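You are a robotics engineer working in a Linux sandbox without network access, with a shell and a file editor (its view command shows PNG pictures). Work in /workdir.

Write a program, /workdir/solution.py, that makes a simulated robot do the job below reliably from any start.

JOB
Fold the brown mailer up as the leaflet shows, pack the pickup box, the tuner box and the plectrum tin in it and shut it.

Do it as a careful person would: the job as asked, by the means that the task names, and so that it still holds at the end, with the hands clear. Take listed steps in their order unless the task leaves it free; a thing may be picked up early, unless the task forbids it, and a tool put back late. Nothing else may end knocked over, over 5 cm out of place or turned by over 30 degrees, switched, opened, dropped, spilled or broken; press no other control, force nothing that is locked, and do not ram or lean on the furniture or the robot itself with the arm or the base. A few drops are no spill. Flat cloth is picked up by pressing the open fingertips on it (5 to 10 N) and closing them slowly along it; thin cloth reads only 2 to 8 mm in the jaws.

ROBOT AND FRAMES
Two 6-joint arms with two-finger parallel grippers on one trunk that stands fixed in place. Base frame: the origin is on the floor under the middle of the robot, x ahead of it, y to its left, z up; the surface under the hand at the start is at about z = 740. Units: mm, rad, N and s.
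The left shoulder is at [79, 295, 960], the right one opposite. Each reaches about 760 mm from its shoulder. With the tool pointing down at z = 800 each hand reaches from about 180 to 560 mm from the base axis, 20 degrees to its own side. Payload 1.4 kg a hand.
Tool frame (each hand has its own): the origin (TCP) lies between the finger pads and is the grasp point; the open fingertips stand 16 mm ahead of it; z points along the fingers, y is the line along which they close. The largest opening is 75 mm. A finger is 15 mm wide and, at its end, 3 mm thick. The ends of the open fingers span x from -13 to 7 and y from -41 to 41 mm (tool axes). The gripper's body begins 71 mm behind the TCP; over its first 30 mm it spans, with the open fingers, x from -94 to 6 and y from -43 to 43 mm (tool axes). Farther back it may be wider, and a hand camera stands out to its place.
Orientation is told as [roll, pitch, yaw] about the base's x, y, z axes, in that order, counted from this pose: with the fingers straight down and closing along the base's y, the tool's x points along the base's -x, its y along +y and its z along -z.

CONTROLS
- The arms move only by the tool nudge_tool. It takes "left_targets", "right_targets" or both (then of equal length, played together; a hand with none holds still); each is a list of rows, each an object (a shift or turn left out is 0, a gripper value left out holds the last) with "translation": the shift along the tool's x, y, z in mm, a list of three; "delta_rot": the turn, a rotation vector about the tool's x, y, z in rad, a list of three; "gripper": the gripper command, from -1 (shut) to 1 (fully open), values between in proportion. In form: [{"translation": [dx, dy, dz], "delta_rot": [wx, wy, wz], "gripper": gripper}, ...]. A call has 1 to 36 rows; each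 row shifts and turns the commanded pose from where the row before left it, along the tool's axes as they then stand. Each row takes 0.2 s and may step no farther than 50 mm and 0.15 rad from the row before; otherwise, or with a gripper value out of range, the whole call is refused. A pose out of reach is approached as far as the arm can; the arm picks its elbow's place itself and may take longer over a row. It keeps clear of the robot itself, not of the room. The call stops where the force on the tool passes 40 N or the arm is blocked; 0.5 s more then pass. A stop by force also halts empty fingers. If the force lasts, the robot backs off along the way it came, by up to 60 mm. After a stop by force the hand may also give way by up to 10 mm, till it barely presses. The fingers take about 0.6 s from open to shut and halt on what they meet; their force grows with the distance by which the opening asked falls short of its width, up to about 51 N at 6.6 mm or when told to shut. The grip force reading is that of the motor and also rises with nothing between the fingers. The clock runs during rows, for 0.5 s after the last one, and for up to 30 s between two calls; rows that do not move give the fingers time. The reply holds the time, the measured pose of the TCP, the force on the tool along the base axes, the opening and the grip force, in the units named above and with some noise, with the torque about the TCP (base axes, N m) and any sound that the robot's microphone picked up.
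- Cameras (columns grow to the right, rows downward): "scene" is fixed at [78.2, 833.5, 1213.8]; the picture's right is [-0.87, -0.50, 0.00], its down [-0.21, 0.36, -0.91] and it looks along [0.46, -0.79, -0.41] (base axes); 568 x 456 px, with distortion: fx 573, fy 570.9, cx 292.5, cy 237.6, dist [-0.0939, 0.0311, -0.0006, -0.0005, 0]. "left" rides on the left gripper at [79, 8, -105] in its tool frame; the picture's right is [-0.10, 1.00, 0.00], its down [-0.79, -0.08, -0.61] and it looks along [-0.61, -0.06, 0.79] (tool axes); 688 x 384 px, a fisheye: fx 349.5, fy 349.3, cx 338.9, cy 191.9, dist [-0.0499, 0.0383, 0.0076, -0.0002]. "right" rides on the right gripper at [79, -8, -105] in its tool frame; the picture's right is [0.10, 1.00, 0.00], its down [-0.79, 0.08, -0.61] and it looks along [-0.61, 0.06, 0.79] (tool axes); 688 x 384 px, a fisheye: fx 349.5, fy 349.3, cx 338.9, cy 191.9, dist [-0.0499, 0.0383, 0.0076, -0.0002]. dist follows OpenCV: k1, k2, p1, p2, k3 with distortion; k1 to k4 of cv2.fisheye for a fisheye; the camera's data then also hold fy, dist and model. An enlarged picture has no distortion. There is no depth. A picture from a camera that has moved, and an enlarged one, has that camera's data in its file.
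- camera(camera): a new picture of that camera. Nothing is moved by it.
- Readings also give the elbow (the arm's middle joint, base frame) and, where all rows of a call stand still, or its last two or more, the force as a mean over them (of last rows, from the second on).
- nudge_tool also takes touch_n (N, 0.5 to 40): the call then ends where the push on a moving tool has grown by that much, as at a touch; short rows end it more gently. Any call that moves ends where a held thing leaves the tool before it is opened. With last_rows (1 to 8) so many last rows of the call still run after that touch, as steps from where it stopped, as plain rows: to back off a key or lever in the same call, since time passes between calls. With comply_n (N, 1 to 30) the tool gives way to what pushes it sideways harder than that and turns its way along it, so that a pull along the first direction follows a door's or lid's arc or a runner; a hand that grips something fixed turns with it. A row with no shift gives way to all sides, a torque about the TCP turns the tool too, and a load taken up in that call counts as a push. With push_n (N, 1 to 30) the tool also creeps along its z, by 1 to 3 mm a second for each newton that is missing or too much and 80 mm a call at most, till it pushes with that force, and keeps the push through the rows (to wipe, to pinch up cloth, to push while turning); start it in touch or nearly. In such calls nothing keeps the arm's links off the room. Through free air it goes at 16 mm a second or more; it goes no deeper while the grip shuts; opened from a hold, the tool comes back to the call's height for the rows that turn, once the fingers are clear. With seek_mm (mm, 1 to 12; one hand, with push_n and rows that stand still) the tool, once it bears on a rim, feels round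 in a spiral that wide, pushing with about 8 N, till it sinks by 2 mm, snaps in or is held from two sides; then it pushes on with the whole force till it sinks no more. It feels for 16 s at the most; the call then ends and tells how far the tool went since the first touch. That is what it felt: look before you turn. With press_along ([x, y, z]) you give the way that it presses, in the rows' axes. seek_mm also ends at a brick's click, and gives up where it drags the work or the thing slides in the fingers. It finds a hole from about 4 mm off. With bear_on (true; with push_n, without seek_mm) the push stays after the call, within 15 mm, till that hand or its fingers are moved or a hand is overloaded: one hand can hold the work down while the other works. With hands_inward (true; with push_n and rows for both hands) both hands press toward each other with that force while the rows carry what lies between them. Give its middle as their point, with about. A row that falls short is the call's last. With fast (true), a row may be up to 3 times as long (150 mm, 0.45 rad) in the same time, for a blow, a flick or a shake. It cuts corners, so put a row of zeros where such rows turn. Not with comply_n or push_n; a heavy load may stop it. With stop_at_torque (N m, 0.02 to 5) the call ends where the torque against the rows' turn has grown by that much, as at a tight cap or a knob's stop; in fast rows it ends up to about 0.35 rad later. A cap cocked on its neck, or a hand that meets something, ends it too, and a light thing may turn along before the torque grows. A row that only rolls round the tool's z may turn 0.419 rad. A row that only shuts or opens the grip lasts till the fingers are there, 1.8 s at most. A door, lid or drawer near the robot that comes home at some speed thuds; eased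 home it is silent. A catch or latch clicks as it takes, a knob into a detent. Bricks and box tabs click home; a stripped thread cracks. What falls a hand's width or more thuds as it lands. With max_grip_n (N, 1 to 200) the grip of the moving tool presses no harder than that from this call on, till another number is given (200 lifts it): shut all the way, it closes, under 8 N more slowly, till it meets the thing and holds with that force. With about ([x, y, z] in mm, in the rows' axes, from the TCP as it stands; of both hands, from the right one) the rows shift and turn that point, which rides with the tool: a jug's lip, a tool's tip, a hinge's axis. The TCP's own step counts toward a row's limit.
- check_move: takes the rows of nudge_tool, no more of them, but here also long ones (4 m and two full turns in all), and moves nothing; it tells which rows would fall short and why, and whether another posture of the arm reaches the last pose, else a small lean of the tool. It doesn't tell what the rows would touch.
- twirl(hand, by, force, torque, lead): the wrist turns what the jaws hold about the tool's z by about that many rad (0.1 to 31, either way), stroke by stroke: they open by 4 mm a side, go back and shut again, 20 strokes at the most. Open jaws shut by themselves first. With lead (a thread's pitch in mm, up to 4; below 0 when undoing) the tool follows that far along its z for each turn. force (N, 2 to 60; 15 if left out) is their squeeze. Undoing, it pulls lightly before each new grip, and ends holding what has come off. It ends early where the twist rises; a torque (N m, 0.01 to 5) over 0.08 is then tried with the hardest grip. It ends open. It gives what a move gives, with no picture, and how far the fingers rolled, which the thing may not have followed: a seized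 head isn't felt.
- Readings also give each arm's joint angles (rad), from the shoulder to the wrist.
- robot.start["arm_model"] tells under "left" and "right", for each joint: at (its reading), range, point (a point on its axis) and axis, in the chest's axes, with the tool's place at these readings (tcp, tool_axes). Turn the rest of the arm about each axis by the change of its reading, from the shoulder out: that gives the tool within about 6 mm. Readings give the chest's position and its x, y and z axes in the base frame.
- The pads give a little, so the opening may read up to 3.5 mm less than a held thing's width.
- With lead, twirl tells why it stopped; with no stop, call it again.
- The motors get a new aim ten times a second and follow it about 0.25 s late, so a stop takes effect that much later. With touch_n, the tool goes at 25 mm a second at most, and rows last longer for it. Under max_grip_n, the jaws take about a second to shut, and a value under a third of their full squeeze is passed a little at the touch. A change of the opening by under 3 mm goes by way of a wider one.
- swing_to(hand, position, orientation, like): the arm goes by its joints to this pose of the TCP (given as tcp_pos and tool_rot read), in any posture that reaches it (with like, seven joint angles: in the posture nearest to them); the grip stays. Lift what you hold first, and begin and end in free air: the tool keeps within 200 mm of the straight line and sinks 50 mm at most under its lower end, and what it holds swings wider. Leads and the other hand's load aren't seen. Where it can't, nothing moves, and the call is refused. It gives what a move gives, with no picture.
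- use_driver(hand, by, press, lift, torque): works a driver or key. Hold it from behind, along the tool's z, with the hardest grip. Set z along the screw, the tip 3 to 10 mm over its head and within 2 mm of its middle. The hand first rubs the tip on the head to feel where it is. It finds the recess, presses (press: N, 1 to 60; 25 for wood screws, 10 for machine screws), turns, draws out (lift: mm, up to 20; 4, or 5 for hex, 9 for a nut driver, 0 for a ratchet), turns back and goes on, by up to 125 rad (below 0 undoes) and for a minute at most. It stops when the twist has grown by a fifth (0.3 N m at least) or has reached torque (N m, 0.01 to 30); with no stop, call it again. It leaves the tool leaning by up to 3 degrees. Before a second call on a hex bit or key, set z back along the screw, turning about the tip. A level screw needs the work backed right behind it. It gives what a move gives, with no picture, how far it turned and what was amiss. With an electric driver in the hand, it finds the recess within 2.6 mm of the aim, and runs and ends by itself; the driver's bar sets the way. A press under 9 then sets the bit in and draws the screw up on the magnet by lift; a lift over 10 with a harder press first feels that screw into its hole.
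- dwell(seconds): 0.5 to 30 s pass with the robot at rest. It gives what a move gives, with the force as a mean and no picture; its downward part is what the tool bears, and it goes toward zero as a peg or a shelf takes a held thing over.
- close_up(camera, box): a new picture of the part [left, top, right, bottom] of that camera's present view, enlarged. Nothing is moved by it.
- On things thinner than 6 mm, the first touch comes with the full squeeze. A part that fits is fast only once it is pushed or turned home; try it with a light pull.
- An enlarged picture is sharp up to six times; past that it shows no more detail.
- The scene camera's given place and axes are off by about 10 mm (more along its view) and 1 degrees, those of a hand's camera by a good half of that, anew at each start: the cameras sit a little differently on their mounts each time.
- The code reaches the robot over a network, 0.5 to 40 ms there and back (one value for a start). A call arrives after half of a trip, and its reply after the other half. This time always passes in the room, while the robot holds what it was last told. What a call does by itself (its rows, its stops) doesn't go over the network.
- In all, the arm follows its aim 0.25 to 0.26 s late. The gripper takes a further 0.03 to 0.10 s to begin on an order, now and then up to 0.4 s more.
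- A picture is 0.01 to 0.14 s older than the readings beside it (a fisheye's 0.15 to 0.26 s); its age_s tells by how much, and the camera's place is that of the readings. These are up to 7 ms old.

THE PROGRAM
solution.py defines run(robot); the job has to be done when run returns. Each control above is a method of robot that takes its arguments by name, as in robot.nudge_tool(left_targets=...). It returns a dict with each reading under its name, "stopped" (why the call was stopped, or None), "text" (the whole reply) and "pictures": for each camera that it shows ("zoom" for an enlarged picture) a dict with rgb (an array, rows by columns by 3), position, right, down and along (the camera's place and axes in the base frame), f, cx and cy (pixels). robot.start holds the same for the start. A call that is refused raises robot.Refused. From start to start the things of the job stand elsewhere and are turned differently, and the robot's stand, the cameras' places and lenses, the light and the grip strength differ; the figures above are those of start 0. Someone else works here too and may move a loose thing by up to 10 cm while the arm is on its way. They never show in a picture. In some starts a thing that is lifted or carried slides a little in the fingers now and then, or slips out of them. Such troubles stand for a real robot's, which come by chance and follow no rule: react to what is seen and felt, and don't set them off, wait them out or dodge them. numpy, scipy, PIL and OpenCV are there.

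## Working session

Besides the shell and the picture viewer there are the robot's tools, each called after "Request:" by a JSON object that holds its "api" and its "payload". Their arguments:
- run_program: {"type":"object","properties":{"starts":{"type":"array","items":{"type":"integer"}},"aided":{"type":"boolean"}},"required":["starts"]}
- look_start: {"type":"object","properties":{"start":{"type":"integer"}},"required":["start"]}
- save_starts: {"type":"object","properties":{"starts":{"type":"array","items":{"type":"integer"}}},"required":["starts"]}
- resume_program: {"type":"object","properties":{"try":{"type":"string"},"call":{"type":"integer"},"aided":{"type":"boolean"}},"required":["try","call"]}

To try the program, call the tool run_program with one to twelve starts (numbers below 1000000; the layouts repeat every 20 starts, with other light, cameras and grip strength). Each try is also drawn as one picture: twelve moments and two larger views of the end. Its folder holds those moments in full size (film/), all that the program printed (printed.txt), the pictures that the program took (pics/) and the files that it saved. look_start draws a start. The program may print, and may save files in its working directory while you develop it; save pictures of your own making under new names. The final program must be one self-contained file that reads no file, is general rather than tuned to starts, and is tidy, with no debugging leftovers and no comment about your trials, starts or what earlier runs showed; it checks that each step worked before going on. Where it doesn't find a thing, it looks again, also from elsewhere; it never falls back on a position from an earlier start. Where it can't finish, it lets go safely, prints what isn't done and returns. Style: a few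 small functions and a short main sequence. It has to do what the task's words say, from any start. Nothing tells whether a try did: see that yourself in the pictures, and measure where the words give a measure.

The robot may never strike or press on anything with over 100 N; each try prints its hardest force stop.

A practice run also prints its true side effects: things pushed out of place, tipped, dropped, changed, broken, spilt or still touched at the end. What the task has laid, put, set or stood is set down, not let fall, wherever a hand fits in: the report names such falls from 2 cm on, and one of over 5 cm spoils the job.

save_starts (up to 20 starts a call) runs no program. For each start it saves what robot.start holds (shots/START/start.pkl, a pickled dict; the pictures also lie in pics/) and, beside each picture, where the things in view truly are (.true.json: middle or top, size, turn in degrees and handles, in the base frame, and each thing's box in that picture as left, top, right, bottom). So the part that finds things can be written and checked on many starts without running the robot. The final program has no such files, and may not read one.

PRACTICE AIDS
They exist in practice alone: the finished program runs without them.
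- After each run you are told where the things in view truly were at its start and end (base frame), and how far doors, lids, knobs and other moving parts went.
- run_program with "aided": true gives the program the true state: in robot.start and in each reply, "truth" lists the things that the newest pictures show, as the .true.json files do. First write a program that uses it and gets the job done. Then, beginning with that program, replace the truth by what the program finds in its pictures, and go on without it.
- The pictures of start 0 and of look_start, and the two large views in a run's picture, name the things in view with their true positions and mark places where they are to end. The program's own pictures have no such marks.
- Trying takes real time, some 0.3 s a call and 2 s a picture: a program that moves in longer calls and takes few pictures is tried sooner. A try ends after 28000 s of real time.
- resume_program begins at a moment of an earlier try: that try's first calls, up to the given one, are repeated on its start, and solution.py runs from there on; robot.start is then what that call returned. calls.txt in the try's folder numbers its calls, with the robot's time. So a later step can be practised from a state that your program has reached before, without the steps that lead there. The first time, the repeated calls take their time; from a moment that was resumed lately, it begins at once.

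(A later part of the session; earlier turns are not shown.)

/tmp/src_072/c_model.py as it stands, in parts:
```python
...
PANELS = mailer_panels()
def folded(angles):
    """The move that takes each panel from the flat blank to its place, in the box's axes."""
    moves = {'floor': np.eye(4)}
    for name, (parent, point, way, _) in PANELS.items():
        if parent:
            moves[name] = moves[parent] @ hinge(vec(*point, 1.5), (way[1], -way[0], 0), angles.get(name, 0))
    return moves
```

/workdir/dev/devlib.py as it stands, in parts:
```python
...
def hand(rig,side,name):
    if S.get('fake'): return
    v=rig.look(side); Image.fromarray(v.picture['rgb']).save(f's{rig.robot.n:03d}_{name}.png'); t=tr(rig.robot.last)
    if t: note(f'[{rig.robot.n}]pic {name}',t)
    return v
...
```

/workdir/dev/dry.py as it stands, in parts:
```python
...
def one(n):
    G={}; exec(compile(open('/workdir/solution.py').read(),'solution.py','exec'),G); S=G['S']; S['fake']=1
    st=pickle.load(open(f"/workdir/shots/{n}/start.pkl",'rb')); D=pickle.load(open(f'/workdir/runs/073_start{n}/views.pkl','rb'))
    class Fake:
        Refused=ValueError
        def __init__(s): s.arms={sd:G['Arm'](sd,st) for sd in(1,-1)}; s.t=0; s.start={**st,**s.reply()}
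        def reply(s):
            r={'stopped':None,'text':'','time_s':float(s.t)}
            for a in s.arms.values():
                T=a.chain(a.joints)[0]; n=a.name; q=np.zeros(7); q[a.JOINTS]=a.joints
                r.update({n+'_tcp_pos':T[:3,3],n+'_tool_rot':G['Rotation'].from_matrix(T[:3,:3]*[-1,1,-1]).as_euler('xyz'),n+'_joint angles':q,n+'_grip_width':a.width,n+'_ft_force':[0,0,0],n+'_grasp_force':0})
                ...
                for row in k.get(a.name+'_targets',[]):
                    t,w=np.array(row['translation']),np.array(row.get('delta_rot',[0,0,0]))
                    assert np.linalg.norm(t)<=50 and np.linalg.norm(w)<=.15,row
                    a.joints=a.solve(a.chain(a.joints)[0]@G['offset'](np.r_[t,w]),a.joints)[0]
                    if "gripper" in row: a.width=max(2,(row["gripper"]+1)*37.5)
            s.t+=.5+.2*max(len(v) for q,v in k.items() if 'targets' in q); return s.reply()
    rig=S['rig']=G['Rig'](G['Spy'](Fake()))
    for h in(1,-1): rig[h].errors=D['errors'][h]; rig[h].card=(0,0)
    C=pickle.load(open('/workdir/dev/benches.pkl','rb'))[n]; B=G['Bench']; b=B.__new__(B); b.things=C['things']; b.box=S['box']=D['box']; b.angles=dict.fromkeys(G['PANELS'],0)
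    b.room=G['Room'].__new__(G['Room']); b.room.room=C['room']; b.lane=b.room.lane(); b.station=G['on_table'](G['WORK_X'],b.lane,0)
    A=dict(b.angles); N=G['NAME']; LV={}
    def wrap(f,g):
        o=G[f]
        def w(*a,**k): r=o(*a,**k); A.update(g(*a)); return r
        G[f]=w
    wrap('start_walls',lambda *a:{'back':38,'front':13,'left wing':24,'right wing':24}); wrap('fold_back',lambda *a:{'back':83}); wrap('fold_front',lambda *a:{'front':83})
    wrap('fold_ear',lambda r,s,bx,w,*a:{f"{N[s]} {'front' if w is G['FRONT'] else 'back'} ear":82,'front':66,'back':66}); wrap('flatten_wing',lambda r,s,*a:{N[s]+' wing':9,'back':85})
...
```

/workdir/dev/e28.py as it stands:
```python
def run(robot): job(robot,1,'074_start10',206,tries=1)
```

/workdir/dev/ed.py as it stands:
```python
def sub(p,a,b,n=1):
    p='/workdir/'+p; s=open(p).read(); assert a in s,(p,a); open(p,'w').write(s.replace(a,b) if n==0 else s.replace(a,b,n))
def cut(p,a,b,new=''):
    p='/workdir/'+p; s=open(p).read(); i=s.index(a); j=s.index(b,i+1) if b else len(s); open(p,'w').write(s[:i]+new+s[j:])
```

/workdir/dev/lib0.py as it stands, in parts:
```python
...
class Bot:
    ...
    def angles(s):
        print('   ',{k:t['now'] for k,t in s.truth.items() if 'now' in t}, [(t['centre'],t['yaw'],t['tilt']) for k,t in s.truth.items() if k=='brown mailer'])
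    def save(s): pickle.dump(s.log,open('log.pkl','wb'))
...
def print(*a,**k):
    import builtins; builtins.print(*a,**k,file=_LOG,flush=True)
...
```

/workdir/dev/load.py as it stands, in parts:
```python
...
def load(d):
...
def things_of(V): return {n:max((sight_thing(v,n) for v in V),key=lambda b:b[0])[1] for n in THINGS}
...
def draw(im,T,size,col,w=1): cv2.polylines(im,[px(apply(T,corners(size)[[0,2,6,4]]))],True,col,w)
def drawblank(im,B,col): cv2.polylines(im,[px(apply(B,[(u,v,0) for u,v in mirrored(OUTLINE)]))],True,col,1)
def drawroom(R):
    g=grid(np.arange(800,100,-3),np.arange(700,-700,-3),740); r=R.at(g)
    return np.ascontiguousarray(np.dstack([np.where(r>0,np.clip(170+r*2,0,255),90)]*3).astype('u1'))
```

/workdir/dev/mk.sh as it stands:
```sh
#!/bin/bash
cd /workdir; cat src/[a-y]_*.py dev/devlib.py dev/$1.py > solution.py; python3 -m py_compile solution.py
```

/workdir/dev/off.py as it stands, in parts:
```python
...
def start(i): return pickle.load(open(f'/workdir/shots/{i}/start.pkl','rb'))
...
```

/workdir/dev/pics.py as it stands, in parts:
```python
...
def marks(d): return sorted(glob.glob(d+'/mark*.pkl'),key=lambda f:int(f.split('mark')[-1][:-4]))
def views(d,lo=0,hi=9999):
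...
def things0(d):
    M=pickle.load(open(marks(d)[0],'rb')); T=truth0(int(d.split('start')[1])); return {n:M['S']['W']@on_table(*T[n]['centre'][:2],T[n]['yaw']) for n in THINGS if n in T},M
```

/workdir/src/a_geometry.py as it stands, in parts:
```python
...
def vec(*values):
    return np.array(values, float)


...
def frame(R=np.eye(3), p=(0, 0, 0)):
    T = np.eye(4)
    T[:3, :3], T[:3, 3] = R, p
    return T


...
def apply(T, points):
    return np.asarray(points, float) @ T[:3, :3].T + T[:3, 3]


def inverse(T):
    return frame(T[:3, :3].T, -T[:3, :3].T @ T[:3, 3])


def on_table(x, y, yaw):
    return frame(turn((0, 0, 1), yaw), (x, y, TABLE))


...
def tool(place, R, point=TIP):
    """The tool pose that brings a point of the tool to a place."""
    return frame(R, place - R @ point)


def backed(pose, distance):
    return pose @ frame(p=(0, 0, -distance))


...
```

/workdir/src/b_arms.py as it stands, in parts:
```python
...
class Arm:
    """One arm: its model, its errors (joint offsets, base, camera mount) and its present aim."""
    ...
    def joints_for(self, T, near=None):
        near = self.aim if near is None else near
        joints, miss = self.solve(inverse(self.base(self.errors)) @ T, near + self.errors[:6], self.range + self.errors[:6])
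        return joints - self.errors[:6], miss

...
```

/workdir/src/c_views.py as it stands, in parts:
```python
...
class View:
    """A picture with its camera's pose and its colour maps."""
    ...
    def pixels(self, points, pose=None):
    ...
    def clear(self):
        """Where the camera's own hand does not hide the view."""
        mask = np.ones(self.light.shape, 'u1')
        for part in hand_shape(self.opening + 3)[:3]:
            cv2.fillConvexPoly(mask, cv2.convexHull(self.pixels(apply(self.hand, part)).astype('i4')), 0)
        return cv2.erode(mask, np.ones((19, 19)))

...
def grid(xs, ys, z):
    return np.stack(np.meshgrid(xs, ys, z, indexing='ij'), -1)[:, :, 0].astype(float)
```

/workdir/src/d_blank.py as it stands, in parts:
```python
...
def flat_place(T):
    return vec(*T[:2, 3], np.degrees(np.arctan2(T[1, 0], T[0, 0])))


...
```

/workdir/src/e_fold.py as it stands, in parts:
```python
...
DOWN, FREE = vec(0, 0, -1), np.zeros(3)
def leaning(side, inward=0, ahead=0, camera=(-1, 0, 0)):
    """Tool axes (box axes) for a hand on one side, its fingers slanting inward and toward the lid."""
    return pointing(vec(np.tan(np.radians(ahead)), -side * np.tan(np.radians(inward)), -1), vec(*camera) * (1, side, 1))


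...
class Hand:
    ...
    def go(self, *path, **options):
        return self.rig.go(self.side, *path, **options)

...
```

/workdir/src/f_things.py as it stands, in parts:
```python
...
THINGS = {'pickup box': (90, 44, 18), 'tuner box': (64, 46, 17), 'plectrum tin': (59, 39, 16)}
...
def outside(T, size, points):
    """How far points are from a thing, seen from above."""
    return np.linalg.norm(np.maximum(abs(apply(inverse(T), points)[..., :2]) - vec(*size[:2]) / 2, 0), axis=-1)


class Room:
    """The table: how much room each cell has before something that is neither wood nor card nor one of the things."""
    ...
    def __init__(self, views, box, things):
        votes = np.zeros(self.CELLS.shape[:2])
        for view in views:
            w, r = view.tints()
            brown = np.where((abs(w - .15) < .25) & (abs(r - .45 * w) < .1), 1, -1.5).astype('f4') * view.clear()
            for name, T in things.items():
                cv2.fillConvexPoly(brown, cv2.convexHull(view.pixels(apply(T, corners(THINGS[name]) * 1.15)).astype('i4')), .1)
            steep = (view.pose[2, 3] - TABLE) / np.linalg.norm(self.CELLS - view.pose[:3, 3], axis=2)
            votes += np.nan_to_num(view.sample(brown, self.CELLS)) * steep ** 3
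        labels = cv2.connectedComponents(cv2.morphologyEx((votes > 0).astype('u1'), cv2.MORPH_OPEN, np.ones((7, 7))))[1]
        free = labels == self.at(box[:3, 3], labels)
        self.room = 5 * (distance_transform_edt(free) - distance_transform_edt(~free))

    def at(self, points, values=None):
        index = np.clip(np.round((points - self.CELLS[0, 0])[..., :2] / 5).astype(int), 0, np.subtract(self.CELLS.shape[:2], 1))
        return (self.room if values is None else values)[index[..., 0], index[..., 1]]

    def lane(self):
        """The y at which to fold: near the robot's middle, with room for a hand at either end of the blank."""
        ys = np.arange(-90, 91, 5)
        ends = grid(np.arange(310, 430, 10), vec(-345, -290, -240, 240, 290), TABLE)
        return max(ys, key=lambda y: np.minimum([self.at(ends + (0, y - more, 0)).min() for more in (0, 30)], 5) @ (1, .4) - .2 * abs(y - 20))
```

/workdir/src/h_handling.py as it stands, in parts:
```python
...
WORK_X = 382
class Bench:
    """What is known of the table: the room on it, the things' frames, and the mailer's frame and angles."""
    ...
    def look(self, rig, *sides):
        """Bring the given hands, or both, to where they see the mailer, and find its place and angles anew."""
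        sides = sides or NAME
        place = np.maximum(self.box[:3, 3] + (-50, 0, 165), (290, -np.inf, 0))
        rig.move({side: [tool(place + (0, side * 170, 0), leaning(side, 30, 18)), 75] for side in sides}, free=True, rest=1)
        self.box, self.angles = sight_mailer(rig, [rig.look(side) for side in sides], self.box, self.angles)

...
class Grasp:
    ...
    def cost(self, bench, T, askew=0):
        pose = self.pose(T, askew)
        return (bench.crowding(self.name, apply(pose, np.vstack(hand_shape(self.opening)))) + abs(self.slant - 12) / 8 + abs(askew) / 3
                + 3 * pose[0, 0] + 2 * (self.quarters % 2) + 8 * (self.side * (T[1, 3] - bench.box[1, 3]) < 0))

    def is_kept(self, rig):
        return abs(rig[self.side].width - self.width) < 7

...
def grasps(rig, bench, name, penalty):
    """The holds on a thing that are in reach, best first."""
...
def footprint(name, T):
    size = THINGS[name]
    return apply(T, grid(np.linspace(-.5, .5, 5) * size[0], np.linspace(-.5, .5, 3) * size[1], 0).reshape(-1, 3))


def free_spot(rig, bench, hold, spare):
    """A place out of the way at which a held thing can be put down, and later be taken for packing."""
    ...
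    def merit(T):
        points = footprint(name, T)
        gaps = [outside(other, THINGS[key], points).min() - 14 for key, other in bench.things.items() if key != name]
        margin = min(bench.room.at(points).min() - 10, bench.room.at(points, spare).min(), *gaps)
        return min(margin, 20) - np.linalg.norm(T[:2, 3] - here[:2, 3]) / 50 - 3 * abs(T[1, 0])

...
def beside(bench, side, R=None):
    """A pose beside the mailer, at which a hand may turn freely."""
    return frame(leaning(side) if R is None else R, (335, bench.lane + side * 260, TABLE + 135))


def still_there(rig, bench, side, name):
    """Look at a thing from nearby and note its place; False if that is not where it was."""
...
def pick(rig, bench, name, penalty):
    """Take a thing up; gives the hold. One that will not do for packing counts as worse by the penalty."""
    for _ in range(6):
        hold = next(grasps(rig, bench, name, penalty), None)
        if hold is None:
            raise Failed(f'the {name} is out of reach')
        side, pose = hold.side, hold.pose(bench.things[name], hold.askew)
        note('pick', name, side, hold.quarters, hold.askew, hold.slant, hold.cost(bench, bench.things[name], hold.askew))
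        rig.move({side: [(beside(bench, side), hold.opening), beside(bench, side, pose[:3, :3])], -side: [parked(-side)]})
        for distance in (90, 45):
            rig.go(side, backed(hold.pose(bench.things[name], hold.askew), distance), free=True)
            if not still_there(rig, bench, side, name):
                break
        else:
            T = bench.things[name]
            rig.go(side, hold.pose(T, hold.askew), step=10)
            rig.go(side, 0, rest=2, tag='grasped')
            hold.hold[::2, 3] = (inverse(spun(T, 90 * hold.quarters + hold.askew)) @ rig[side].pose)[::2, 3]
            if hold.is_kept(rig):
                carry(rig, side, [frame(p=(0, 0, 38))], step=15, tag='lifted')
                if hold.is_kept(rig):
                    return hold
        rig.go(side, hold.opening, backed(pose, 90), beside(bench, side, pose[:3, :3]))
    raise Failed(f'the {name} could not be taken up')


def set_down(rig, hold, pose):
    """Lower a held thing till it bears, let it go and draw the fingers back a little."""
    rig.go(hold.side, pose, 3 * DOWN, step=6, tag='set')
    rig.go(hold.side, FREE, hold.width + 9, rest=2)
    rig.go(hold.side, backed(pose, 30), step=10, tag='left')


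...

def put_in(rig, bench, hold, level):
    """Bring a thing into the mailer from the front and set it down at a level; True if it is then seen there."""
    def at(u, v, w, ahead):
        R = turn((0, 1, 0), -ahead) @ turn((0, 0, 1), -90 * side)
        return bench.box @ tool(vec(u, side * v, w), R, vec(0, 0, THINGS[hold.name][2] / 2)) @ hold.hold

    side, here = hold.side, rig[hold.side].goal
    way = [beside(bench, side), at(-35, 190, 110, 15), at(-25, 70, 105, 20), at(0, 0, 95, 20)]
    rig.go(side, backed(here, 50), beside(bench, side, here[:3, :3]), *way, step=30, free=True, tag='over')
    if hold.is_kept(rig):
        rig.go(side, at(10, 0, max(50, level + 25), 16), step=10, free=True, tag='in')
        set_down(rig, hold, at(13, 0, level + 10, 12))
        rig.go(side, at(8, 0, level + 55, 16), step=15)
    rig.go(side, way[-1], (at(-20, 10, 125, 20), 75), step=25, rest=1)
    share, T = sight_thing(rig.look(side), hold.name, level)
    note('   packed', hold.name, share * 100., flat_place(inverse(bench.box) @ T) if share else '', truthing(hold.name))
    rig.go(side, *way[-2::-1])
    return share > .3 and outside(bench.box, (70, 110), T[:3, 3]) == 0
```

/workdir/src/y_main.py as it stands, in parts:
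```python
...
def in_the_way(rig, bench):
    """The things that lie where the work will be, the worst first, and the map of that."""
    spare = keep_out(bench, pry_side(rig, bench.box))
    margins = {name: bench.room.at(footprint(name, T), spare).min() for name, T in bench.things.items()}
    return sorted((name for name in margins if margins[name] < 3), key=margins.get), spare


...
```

```bash
cd /workdir && dev/py - <<'E'
from ed import *
sub('src/f_things.py',"cv2.MORPH_OPEN, np.ones((7, 7))","cv2.MORPH_OPEN, np.ones((13, 13))")
sub('src/f_things.py',"vec(-345, -290, -240, 240, 290)","np.r_[-345:-239:15, 240:291:25]")
sub('src/h_handling.py',"bench.room.at(points).min() - 10,","bench.room.at(points).min() - 20,")
sub('src/h_handling.py',"""    for _ in range(6):
        hold = next(""","""    for count in range(6):
        hold = next(""")
sub('src/h_handling.py',"for distance in (90, 45):","for distance in (90, 45) if count < 3 else (90,):")
cut('src/h_handling.py',"def set_down","def put_in",'''def lower(rig, hold, pose):
    """Lower a held thing till it bears; False if something is in the way."""
    rig.go(hold.side, pose, 3 * DOWN, step=6, tag='set')
    return rig[hold.side].pose[2, 3] < pose[2, 3] + 7


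def release(rig, hold):
    rig.go(hold.side, FREE, hold.width + 9, rest=2)
    rig.go(hold.side, backed(rig[hold.side].goal, 30), step=10, tag='left')


def put_aside(rig, bench, hold, spare):
    side, lift = hold.side, frame(p=(0, 0, 38))
    for _ in range(4):
        spot = free_spot(rig, bench, hold, spare)
        pose = hold.pose(spot)
        halfway = on_table(*np.mean([flat_place(T @ inverse(hold.hold)) for T in (rig[side].goal, pose)], 0)) @ hold.hold
        rig.go(side, lift @ halfway, lift @ pose, step=25, free=True, tag='aside')
        if not hold.is_kept(rig) or lower(rig, hold, pose):
            break
        rig.go(side, (lift @ pose, FREE), step=15)
        spare = np.minimum(spare, outside(spot, THINGS[hold.name], Room.CELLS) - 25)
    release(rig, hold)
    bench.things[hold.name] = spot
    rig.go(side, (backed(pose, 90), 75), rest=1)
    still_there(rig, bench, side, hold.name)
    rig.go(side, beside(bench, side, pose[:3, :3]), beside(bench, side))


''')
sub('src/h_handling.py',"        set_down(rig, hold, at(13, 0, level + 10, 12))\n","        lower(rig, hold, at(13, 0, level + 10, 12))\n        release(rig, hold)\n")
E
cat dev/t4.py; cat dev/load.py; dev/mk.sh e28
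```

```text
from load import *
import time
ims=[]; C=pickle.load(open('/tmp/rooms.pkl','rb'))
for d in RUNS:
    D,arms,V=load(d); b=Bench.__new__(Bench); b.things=dict(C[d][0]); b.box=D['box']; b.angles={'back':0}; R=b.room=Room(V,b.box,b.things); b.lane=y=R.lane()
    im=drawroom(R); wing=pry_side(arms,b.box); spare=keep_out(b,wing); out=[]
    im[R.at(grid(np.arange(800,100,-3),np.arange(700,-700,-3),740),spare)<=0]=(255,220,220); drawblank(im,b.box,(200,120,0))
    for n,c in zip(THINGS,((0,0,255),(200,170,0),(255,0,0))):
        draw(im,b.things[n],THINGS[n],c,1); t0=time.time(); m=R.at(footprint(n,b.things[n]),spare).min()
        f=lambda g:f'q{g.quarters}a{g.askew}s{g.slant}c{g.cost(b,b.things[g.name],g.askew):.0f}'+('' if g.side==(1 if g.name[1]=='i' else -1) else 'X')
        g=next(grasps(arms,b,n,True),None); s=f'{n[:3]} m{m:.0f} '+(f(g) if g else 'NONE')
        if m<5 or not g.packs:
            g=next(grasps(arms,b,n,False)); s+=' stage '+f(g); T=b.things[n]=free_spot(arms,b,g,spare); draw(im,T,THINGS[n],c,2); s+=f' ->m{R.at(footprint(n,T),spare).min():.0f},r{R.at(footprint(n,T)).min():.0f},c{g.cost(b,T):.0f}'
        out.append(s+f' {time.time()-t0:.0f}s')
    b.box=on_table(382,y,0); b.angles['back']=85
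    print(d[-7:],wing,' | '.join(out),'|| pack',*[(lambda g:f(g)+'!'*(not g.packs))(next(grasps(arms,b,n,True))) for n in THINGS])
    cv2.putText(im,f'{d[-7:]} y={y}',(5,220),0,.6,(255,255,255),1); ims.append(im)
Image.fromarray(np.vstack([np.hstack(ims[k:k+4]) for k in range(0,12,4)])).save('/tmp/g.png')
import sys; sys.path.insert(0,'/workdir/dev')
from clear import *
from PIL import Image
def load(d):
    D=pickle.load(open(d+'/views.pkl','rb')); st=pickle.load(open(f"/workdir/shots/{int(d.split('start')[1])%20}/start.pkl",'rb'))
    arms={s:Arm(s,st) for s in NAME}; V=[]
    for s in NAME: arms[s].errors=D['errors'][s]
    for p in D['V']:
        v=View(p['picture']); v.pose=p['pose']; v.arm=a=arms[p['side']]; v.opening=75; v.hand=v.pose@inverse(a.true_camera(a.joints,View(st['pictures'][a.name]).given))@a.pose; V.append(v)
    for v in V[-2:]:
        g=apply(D['box'],grid(np.arange(-45,110,5),np.arange(-70,70,5),3)); v.arm.card=[np.nanmedian(v.sample(m,g)) for m in(v.warmth,v.redness)]
    return D,arms,V
RUNS=sorted(glob.glob('/workdir/runs/073_start*'),key=lambda d:int(d.split('start')[1]))
def things_of(V): return {n:max((sight_thing(v,n) for v in V),key=lambda b:b[0])[1] for n in THINGS}
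def px(X): return np.int32(np.c_[(700-X[:,1])/3,(800-X[:,0])/3])
def draw(im,T,size,col,w=1): cv2.polylines(im,[px(apply(T,corners(size)[[0,2,6,4]]))],True,col,w)
def drawblank(im,B,col): cv2.polylines(im,[px(apply(B,[(u,v,0) for u,v in mirrored(OUTLINE)]))],True,col,1)
def drawroom(R):
    g=grid(np.arange(800,100,-3),np.arange(700,-700,-3),740); r=R.at(g)
    return np.ascontiguousarray(np.dstack([np.where(r>0,np.clip(170+r*2,0,255),90)]*3).astype('u1'))
```

```bash
cd /workdir && cat > dev/t6.py <<'E'
from pics import *
ims=[]; C={}
for n in range(20):
    b=Bench.__new__(Bench)
    if os.path.exists(f'/workdir/runs/073_start{n}'): D,arms,V=load(f'/workdir/runs/073_start{n}'); b.box=D['box']; err=D['errors']; b.things=things_of(V[:8]) if 0 else pickle.load(open('/workdir/dev/benches.pkl','rb'))[n]['things']
    else:
        d=f'/workdir/runs/074_start{n}'; T0,M=things0(d); V=list(views(d,0,int(marks(d)[0].split('mark')[-1][:-4])))[-8:]; arms={v.arm.side:v.arm for v in V}; b.box=M['bench']['box']; b.things=M['bench']['things']; err={s:a.errors for s,a in arms.items()}
    b.angles={'back':0}; R=b.room=Room(V,b.box,b.things); b.lane=y=R.lane(); b.station=on_table(WORK_X,y,0)
    C[n]=dict(things=dict(b.things),room=R.room,box=b.box,errors=err)
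    im=drawroom(R); names,spare=in_the_way(arms,b); out=[]
    im[R.at(grid(np.arange(800,100,-3),np.arange(700,-700,-3),740),spare)<=0]=(255,220,220); drawblank(im,b.box,(200,120,0)); col=dict(zip(THINGS,((0,0,255),(200,170,0),(255,0,0))))
    f=lambda g:f'q{g.quarters}a{g.askew}s{g.slant}c{g.cost(b,b.things[g.name],g.askew):.0f}'+('' if g.side==(1 if g.name[1]=='i' else -1) else 'X')
    for k in THINGS: draw(im,b.things[k],THINGS[k],col[k],1)
    for k in names:
        g=next(grasps(arms,b,k,0)); s=k[:3]+' '+f(g); T=b.things[k]=free_spot(arms,b,g,spare); draw(im,T,THINGS[k],col[k],2); out.append(s+f'->m{R.at(footprint(k,T),spare).min():.0f},r{R.at(footprint(k,T)).min():.0f}')
    b.box=b.station; b.angles['back']=85
    print(n,'y',y,' | '.join(out),'|| pack',*[(lambda g:f(g)+'!'*(not g.packs))(next(grasps(arms,b,k,20))) for k in THINGS],flush=True)
    cv2.putText(im,f'{n} y={y}',(5,220),0,.6,(255,255,255),1); ims.append(im[:,50:-20])
Image.fromarray(np.vstack([np.hstack(ims[k:k+4]) for k in range(0,20,4)])).save('/tmp/g.png'); pickle.dump(C,open('/workdir/dev/benches.pkl','wb'))
E
time dev/py dev/t6.py; sed -i "s#; D=pickle.load(open(f'/workdir/runs/073_start{n}/views.pkl','rb'))#; D=pickle.load(open('/workdir/dev/benches.pkl','rb'))[n]#" dev/dry.py
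```

```text
0 y 90 ple q0a0s12c-3->m22,r40 || pack q0a0s22c1 q2a0s12c2 q0a0s12c-3
1 y -35 tun q3a0s12c-1->m45,r45 | pic q0a0s12c-2->m20,r45 | ple q3a0s12c-0->m20,r45 || pack q0a0s12c-3 q0a0s12c-3 q0a0s12c-3
2 y 90 tun q0a0s22c15->m11,r36 || pack q0a0s22c-0 q0a0s22c-2 q2a18s32c11
3 y 20 ple q0a0s12c14->m25,r40 | pic q0a0s12c-3->m20,r52 | tun q0a0s12c-2->m21,r80 || pack q0a0s12c-3 q0a0s12c-3 q0a0s12c-3
4 y 65 pic q0a0s12c0->m20,r56 || pack q0a0s12c-3 q0a-18s12c9 q0a-18s12c20
5 y -35 tun q2a0s12c-0->m25,r54 | pic q0a0s22c0->m10,r20 || pack q0a0s22c-2 q2a0s12c-3 q0a0s12c-1
6 y 55 pic q0a-18s12c8->m20,r43 || pack q0a0s12c-3 q0a-18s22c5 q0a0s32c40
7 y 20 pic q0a0s32c1->m30,r70 || pack q0a0s22c-2 q2a18s12c8 q3a0s32c2!
8 y 60 pic q0a0s12c-3->m20,r60 || pack q0a0s12c-3 q0a-18s22c6 q3a0s22c17!
9 y 80 pic q0a0s12c-3->m20,r40 | ple q3a0s12c1->m25,r40 || pack q0a0s12c-3 q0a-18s22c5 q2a0s12c0
10 y 65 ple q0a-18s32c11->m38,r35 || pack q0a18s12c5 q0a0s12c-3 q0a0s12c-2
11 y 60 tun q2a-18s22c23->m25,r45 || pack q0a0s12c-3 q2a0s12c-3 q0a0s22c37
12 y -35 pic q0a0s12c-1->m20,r46 || pack q0a0s12c-3 q0a0s12c-3 q0a-18s12c3
13 y -75 tun q0a0s12c-2->m85,r40 | pic q0a0s12c-3->m15,r35 || pack q0a0s12c-0 q0a0s12c-3 q0a0s12c-2
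14 y -10 pic q0a0s12c-3->m20,r75 || pack q0a0s12c-3 q2a0s12c0 q0a18s22c11
15 y 60 pic q2a0s12c-2->m20,r60 || pack q2a0s12c-3 q0a-18s12c3 q3a0s22c1!
16 y 60 tun q3a0s12c-1->m25,r30 | pic q0a0s0c7->m15,r40 || pack q0a0s12c-0 q0a0s12c-3 q2a0s22c4
17 y 20 pic q0a0s12c-1->m20,r50 | ple q3a0s12c-1->m45,r40 || pack q0a0s12c-3 q0a0s12c-3 q0a0s12c-3
18 y -20 pic q2a-18s12c6->m20,r38 || pack q2a0s12c-3 q0a-18s12c3 q0a0s12c39
19 y 65 tun q3a0s12c-0->m15,r30 | ple q2a-18s32c7->m40,r40 || pack q0a0s0c2! q0a0s12c-3 q2a0s12c-3
real	1m2.088s
user	0m59.180s
sys	0m1.962s
```

View /tmp/g.png

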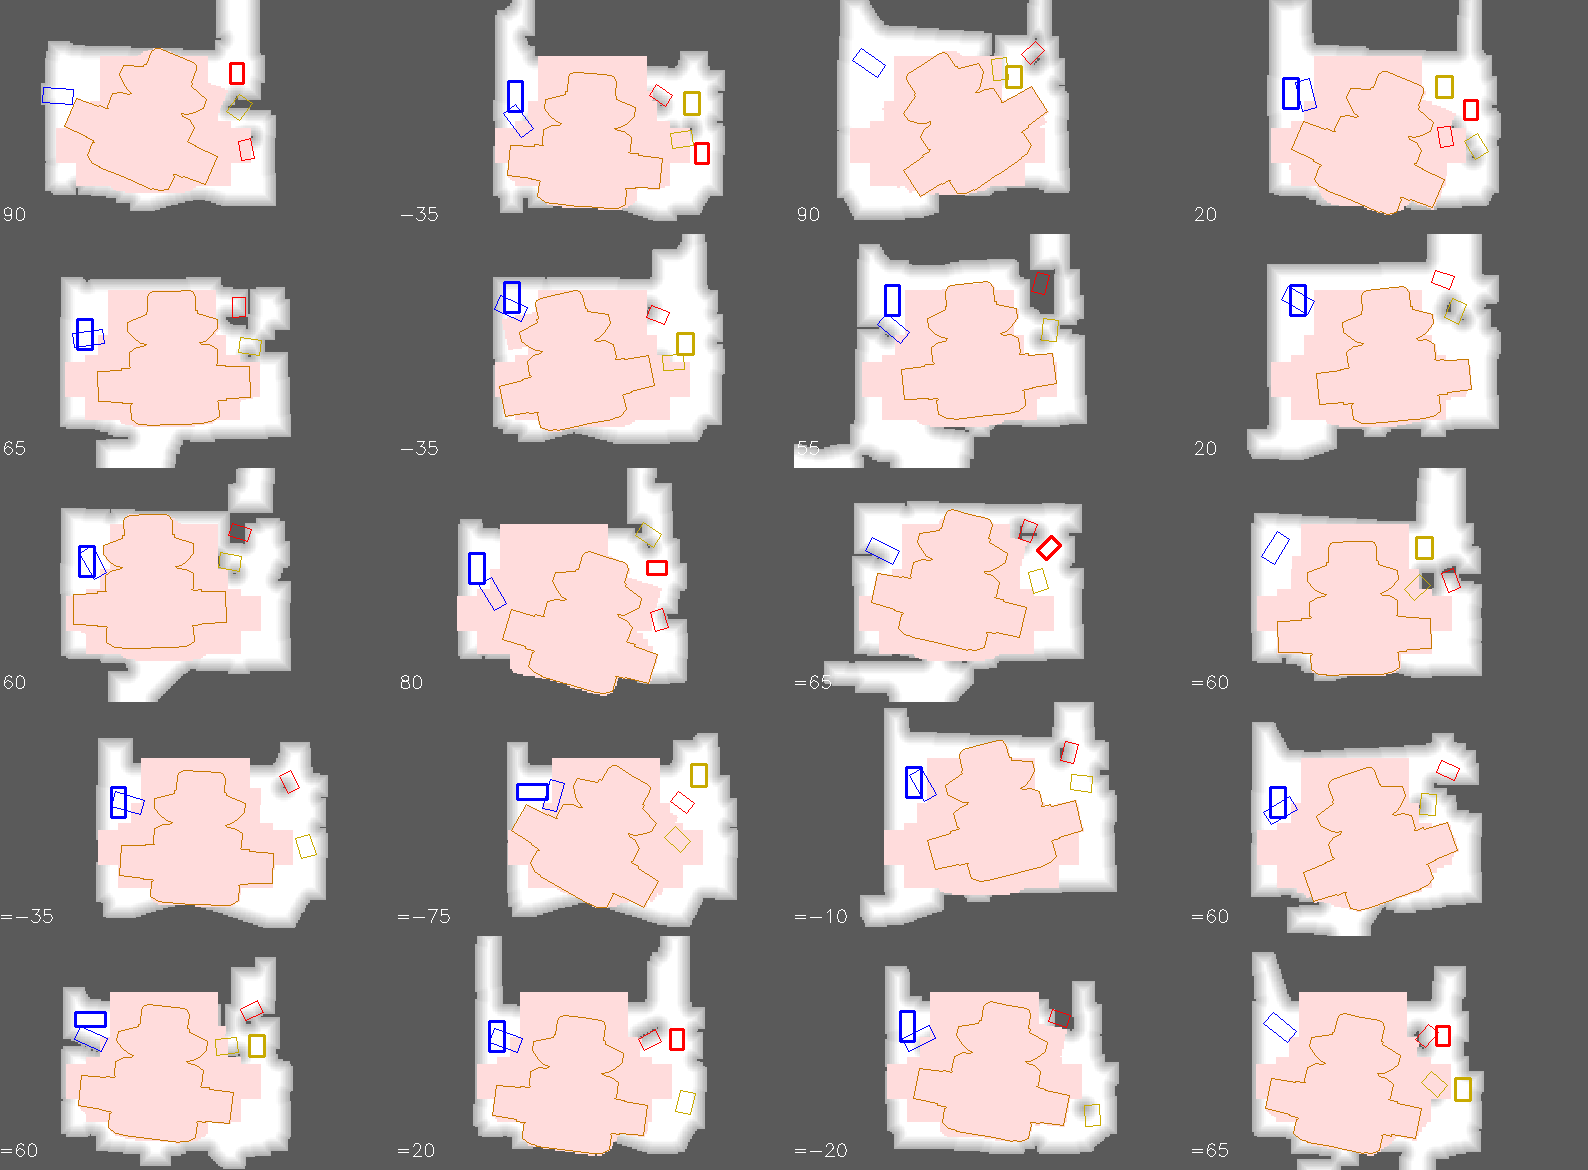

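```bash
cd /workdir && dev/py - <<'E'
from ed import *
sub('src/f_things.py',"""        labels = cv2.connectedComponents(""","""        for name, T in things.items():
            votes[outside(T, THINGS[name], self.CELLS) < 13] = 1
        labels = cv2.connectedComponents(""")
E
dev/mk.sh e28; dev/py dev/t6.py; dev/py -c "
from PIL import Image
im=Image.open('/tmp/g.png'); im.resize((im.width*2//3,im.height*2//3)).save('/tmp/g.png')"
```

```text
0 y 90 ple q0a0s12c-3->m22,r55 || pack q0a0s22c1 q2a0s12c-2 q0a0s12c-3
1 y -35 tun q3a0s12c-1->m25,r50 | pic q0a0s12c-2->m20,r45 | ple q0a0s12c-2->m20,r43 || pack q0a0s12c-3 q0a0s12c-3 q0a0s12c-3
2 y 90 tun q0a0s22c-2->m11,r53 || pack q0a0s22c-0 q0a0s22c-2 q2a18s32c6
3 y 20 ple q0a0s12c-3->m20,r55 | pic q0a0s12c-3->m20,r52 | tun q0a0s12c-2->m83,r40 || pack q0a0s12c-3 q0a0s12c-3 q0a0s12c-3
4 y 65 pic q0a0s12c0->m20,r56 || pack q0a0s12c-3 q0a0s12c-0 q0a0s12c-3
5 y -35 tun q3a0s12c-1->m25,r70 | pic q0a0s22c0->m10,r20 || pack q0a0s22c-2 q0a0s12c-3 q0a0s12c-1
6 y 55 pic q0a0s12c-2->m20,r60 || pack q0a0s12c-3 q0a0s12c-3 q0a18s32c6
7 y 20 pic q0a0s32c1->m30,r70 || pack q0a0s22c-2 q2a0s12c-3 q3a0s32c2!
8 y 60 pic q0a0s12c-3->m20,r60 || pack q0a0s12c-3 q0a0s32c2 q0a0s22c4
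9 y 75 pic q0a0s12c-3->m20,r45 | ple q0a0s12c-3->m20,r45 || pack q0a0s12c-3 q0a-18s22c5 q0a0s12c-3
10 y 65 ple q0a0s22c-1->m20,r55 || pack q0a-18s12c4 q0a0s12c-3 q0a0s22c-2
11 y 60 tun q2a0s12c-2->m25,r65 || pack q0a0s12c-3 q2a0s12c-3 q0a0s12c-3
12 y -35 pic q0a0s12c-1->m20,r46 || pack q0a0s12c-3 q0a0s12c-3 q0a0s12c-3
13 y -75 tun q0a0s12c-2->m85,r40 | pic q0a0s12c-3->m15,r35 || pack q0a0s12c-0 q0a0s12c-3 q0a0s12c-2
14 y -10 pic q0a0s12c-3->m20,r75 || pack q0a0s12c-3 q2a0s12c0 q0a0s32c0
15 y 60 pic q2a0s12c-2->m20,r60 || pack q2a0s12c-3 q0a0s12c-3 q3a0s22c1!
16 y 60 tun q3a0s12c-1->m21,r45 | pic q0a0s12c-1->m20,r55 || pack q0a0s12c-3 q0a0s12c-3 q2a0s12c-1
17 y 20 pic q0a0s12c-1->m20,r50 | ple q2a0s12c-1->m20,r86 || pack q0a0s12c-3 q0a0s12c-3 q2a0s12c-3
18 y -20 pic q2a0s12c-1->m20,r45 || pack q2a0s12c-3 q0a-18s12c3 q0a0s12c4
19 y 65 tun q0a0s12c-2->m15,r30 | ple q2a0s12c-2->m25,r75 || pack q0a0s0c2! q0a0s12c-3 q2a0s12c-3
```

View /tmp/g.png

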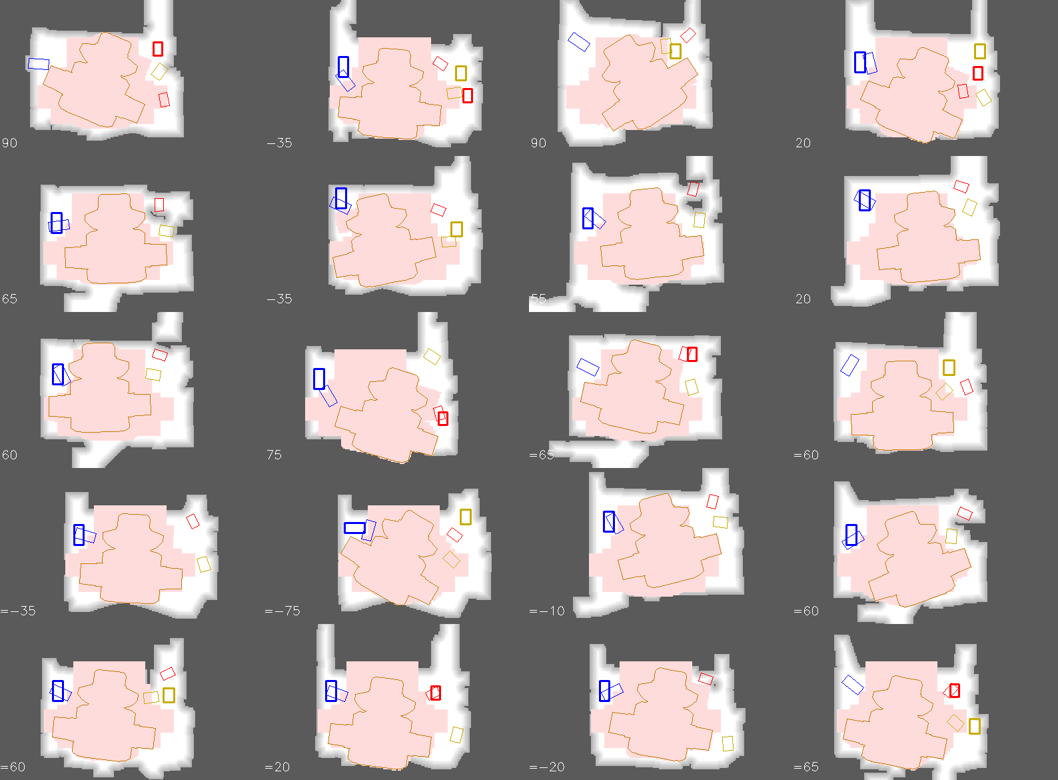

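```bash
cd /workdir && cat > dev/looks.py <<'E'
import sys; sys.path.insert(0,'/workdir/dev')
from pics import *
class Stub: pass
def looks(d):
    f=open(d+'/looks.pkl','rb')
    while 1:
        try: L=pickle.load(f)
        except EOFError: return
        L['name']=d.split('/')[-1].replace('_start','/')+f":{L['views'][0]['n']}"; yield L
def build(L):
    rig=Stub(); rig.arms={}
    for h,(T,w) in L['hands'].items(): a=rig.arms[h]=Stub(); a.pose,a.width,a.side,a.card=T,w,h,L['card'][h]
    V=[]
    for p in L['views']:
        v=View({**p['picture'],'rgb':cv2.imdecode(p['picture']['rgb'],1)}); v.pose=p['pose']; v.arm=a=rig.arms[p['side']]; v.hand,v.opening=a.pose,a.width; v.seen=p['seen']; V.append(v)
    return rig,V
def bright(im): return np.clip((im/255.)**.75*255*1.1,0,255).astype('u1')
def wire(v,box,ang,im,col=(0,255,0)):
    for n,M in folded(ang).items():
        o=np.array([(u,w,1.5) for u,w in PANELS[n][3]]); o=np.vstack([np.linspace(a,b,6) for a,b in zip(o,np.roll(o,-1,0))])
        cv2.polylines(im,[np.int32(v.pixels(apply(box@M,o))*8)],True,col,1,cv2.LINE_AA,3)
    return im
def sheet(ims,cols,f=1,out='/tmp/g.png'):
    ims=[cv2.resize(i,None,fx=f,fy=f,interpolation=cv2.INTER_AREA) for i in ims]; ims+=[ims[0]*0]*(-len(ims)%cols)
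    Image.fromarray(np.vstack([np.hstack(ims[k:k+cols]) for k in range(0,len(ims),cols)])).save(out)
E
cat > /tmp/t12.py <<'E'
from looks import *
ims=[]
for L in list(looks('/workdir/runs/074_start10'))[:14]+list(looks('/workdir/runs/079_start10'))[2:6]:
    rig,V=build(L); v=V[-1]; im=bright(v.picture['rgb']); cv2.putText(im,L['name']+' '+L['job']+' '+str(len(V)),(3,20),0,.8,(255,255,255),2); ims.append(im)
sheet(ims[:16],4,.66)
E
dev/py /tmp/t12.py
```

```text
(no output)
```

View /tmp/g.png

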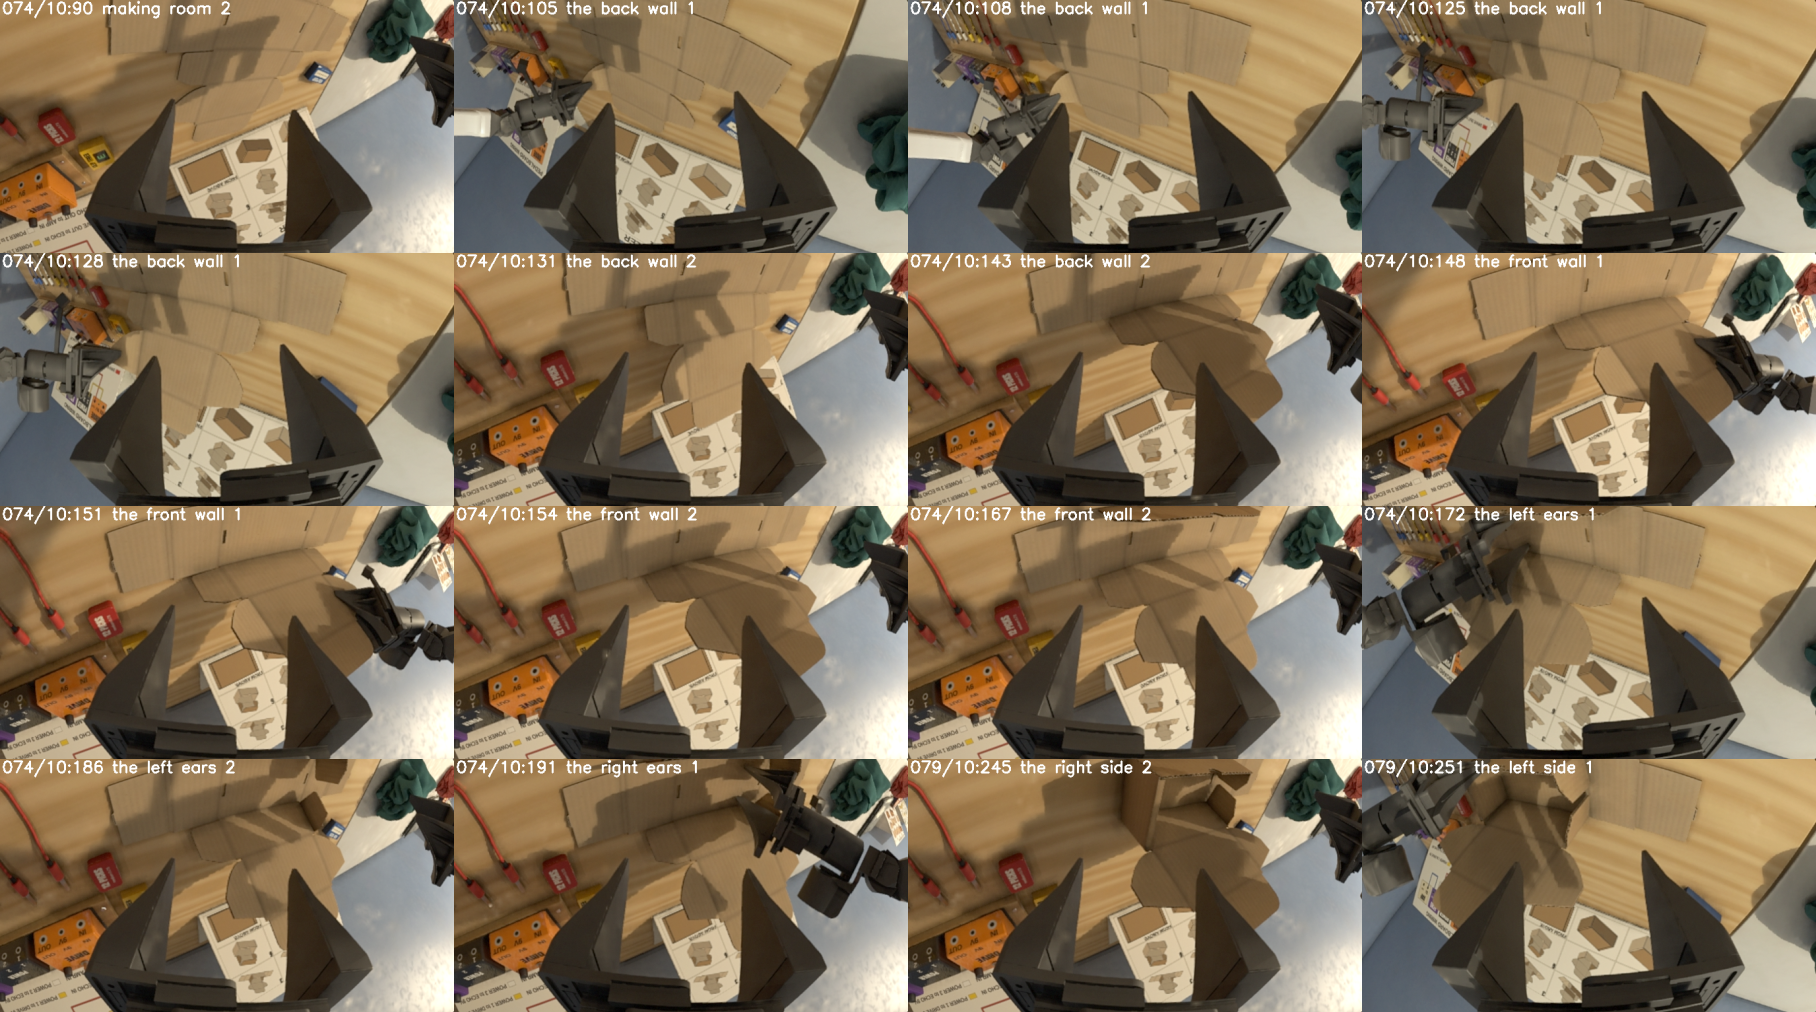

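```bash
cd /workdir && cat > /tmp/t13.py <<'E'
from looks import *
L=list(looks('/workdir/runs/074_start10'))[9]; rig,V=build(L); v=V[-1]; mount=inverse(v.hand)@v.pose; ims=[]; box=on_table(382,20,0); side=-1
st=pickle.load(open('/workdir/shots/10/start.pkl','rb')); A=Arm(side,st)
for (u,vv,w,inw,ah,cam) in ((-85,170,165,30,0,(-1,0,0)),(-85,150,200,25,-5,(-1,0,0)),(-70,130,190,18,4,(-1,.5,0)),(-50,120,190,5,5,(-1,1,0))):
  for ang in ({'back':38,'front':13},{'back':84,'front':84,'left front ear':85,'left back ear':85,'right front ear':85,'right back ear':85}):
    v.hand=box@tool(vec(u,side*vv,w),leaning(side,inw,ah,cam)); v.pose=v.hand@mount; im=np.dstack([v.clear()*120+40]*3).astype('u1'); wire(v,box,ang,im)
    cv2.putText(im,f'{u,vv,w,inw,ah} {[round(A.joints_for(on_table(382,y,0)@inverse(box)@v.hand,A.at)[1]) for y in (-90,0,90)]}',(3,375),0,.7,(255,255,255),2); ims.append(im)
sheet(ims,4,.6)
E
dev/py /tmp/t13.py
```

```text
(no output)
```

View /tmp/g.png

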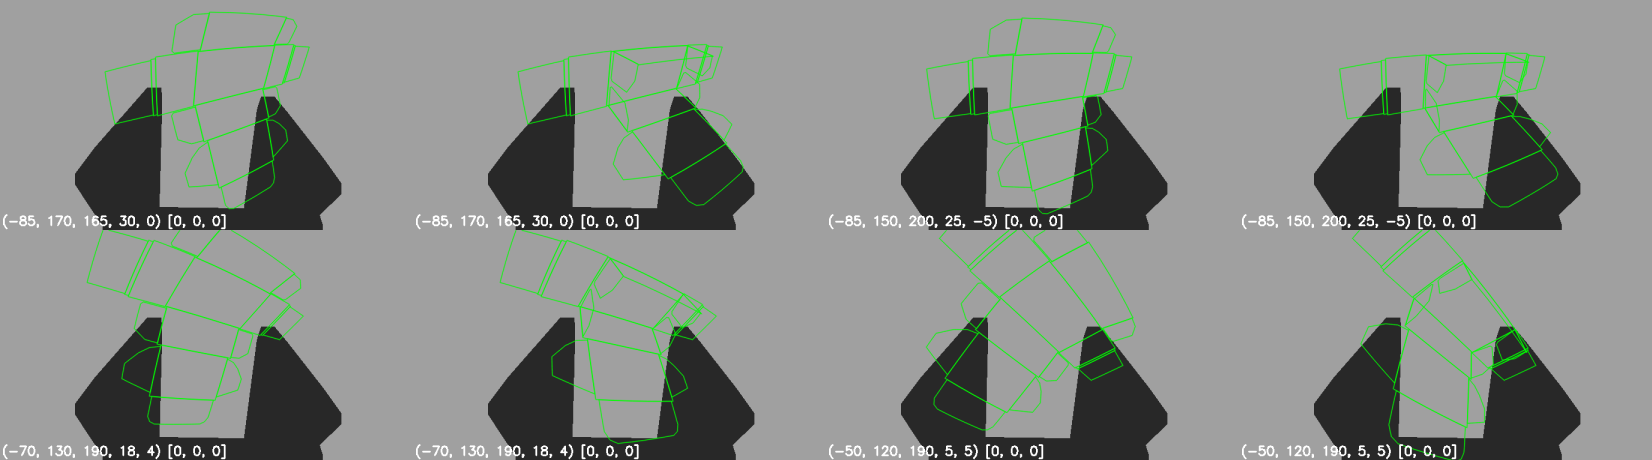

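```bash
cd /workdir && dev/py - <<'E'
from ed import *
sub('src/h_handling.py',"(-50, 0, 165), (290, -np.inf, 0))","(-85, 0, 170), (285, -np.inf, 0))")
sub('src/h_handling.py',"leaning(side, 30, 18)), 75]","leaning(side, 30, 4)), 75]")
E
echo "def run(robot): job(robot,1,'074_start10',206,tries=2)" > dev/e28.py; dev/mk.sh e28; python3 dev/dry.py 13 & python3 dev/dry.py 2; wait
```

```text
2 lane 90 t 804 calls 271 the back wall/pinch:r11; the right side/around:r9; the right side/flat:r13; the right side/off:r12; the lid's/?:l10; the lid's/?:l6; the lid's/?:l18; the lid's/behind:l7; shutting the/c126:r5
13 lane -75 t 827 calls 282 the right side/around:r12; the lid's/gripped:r9; shutting the/bear:r10; shutting the/c126:r11
```

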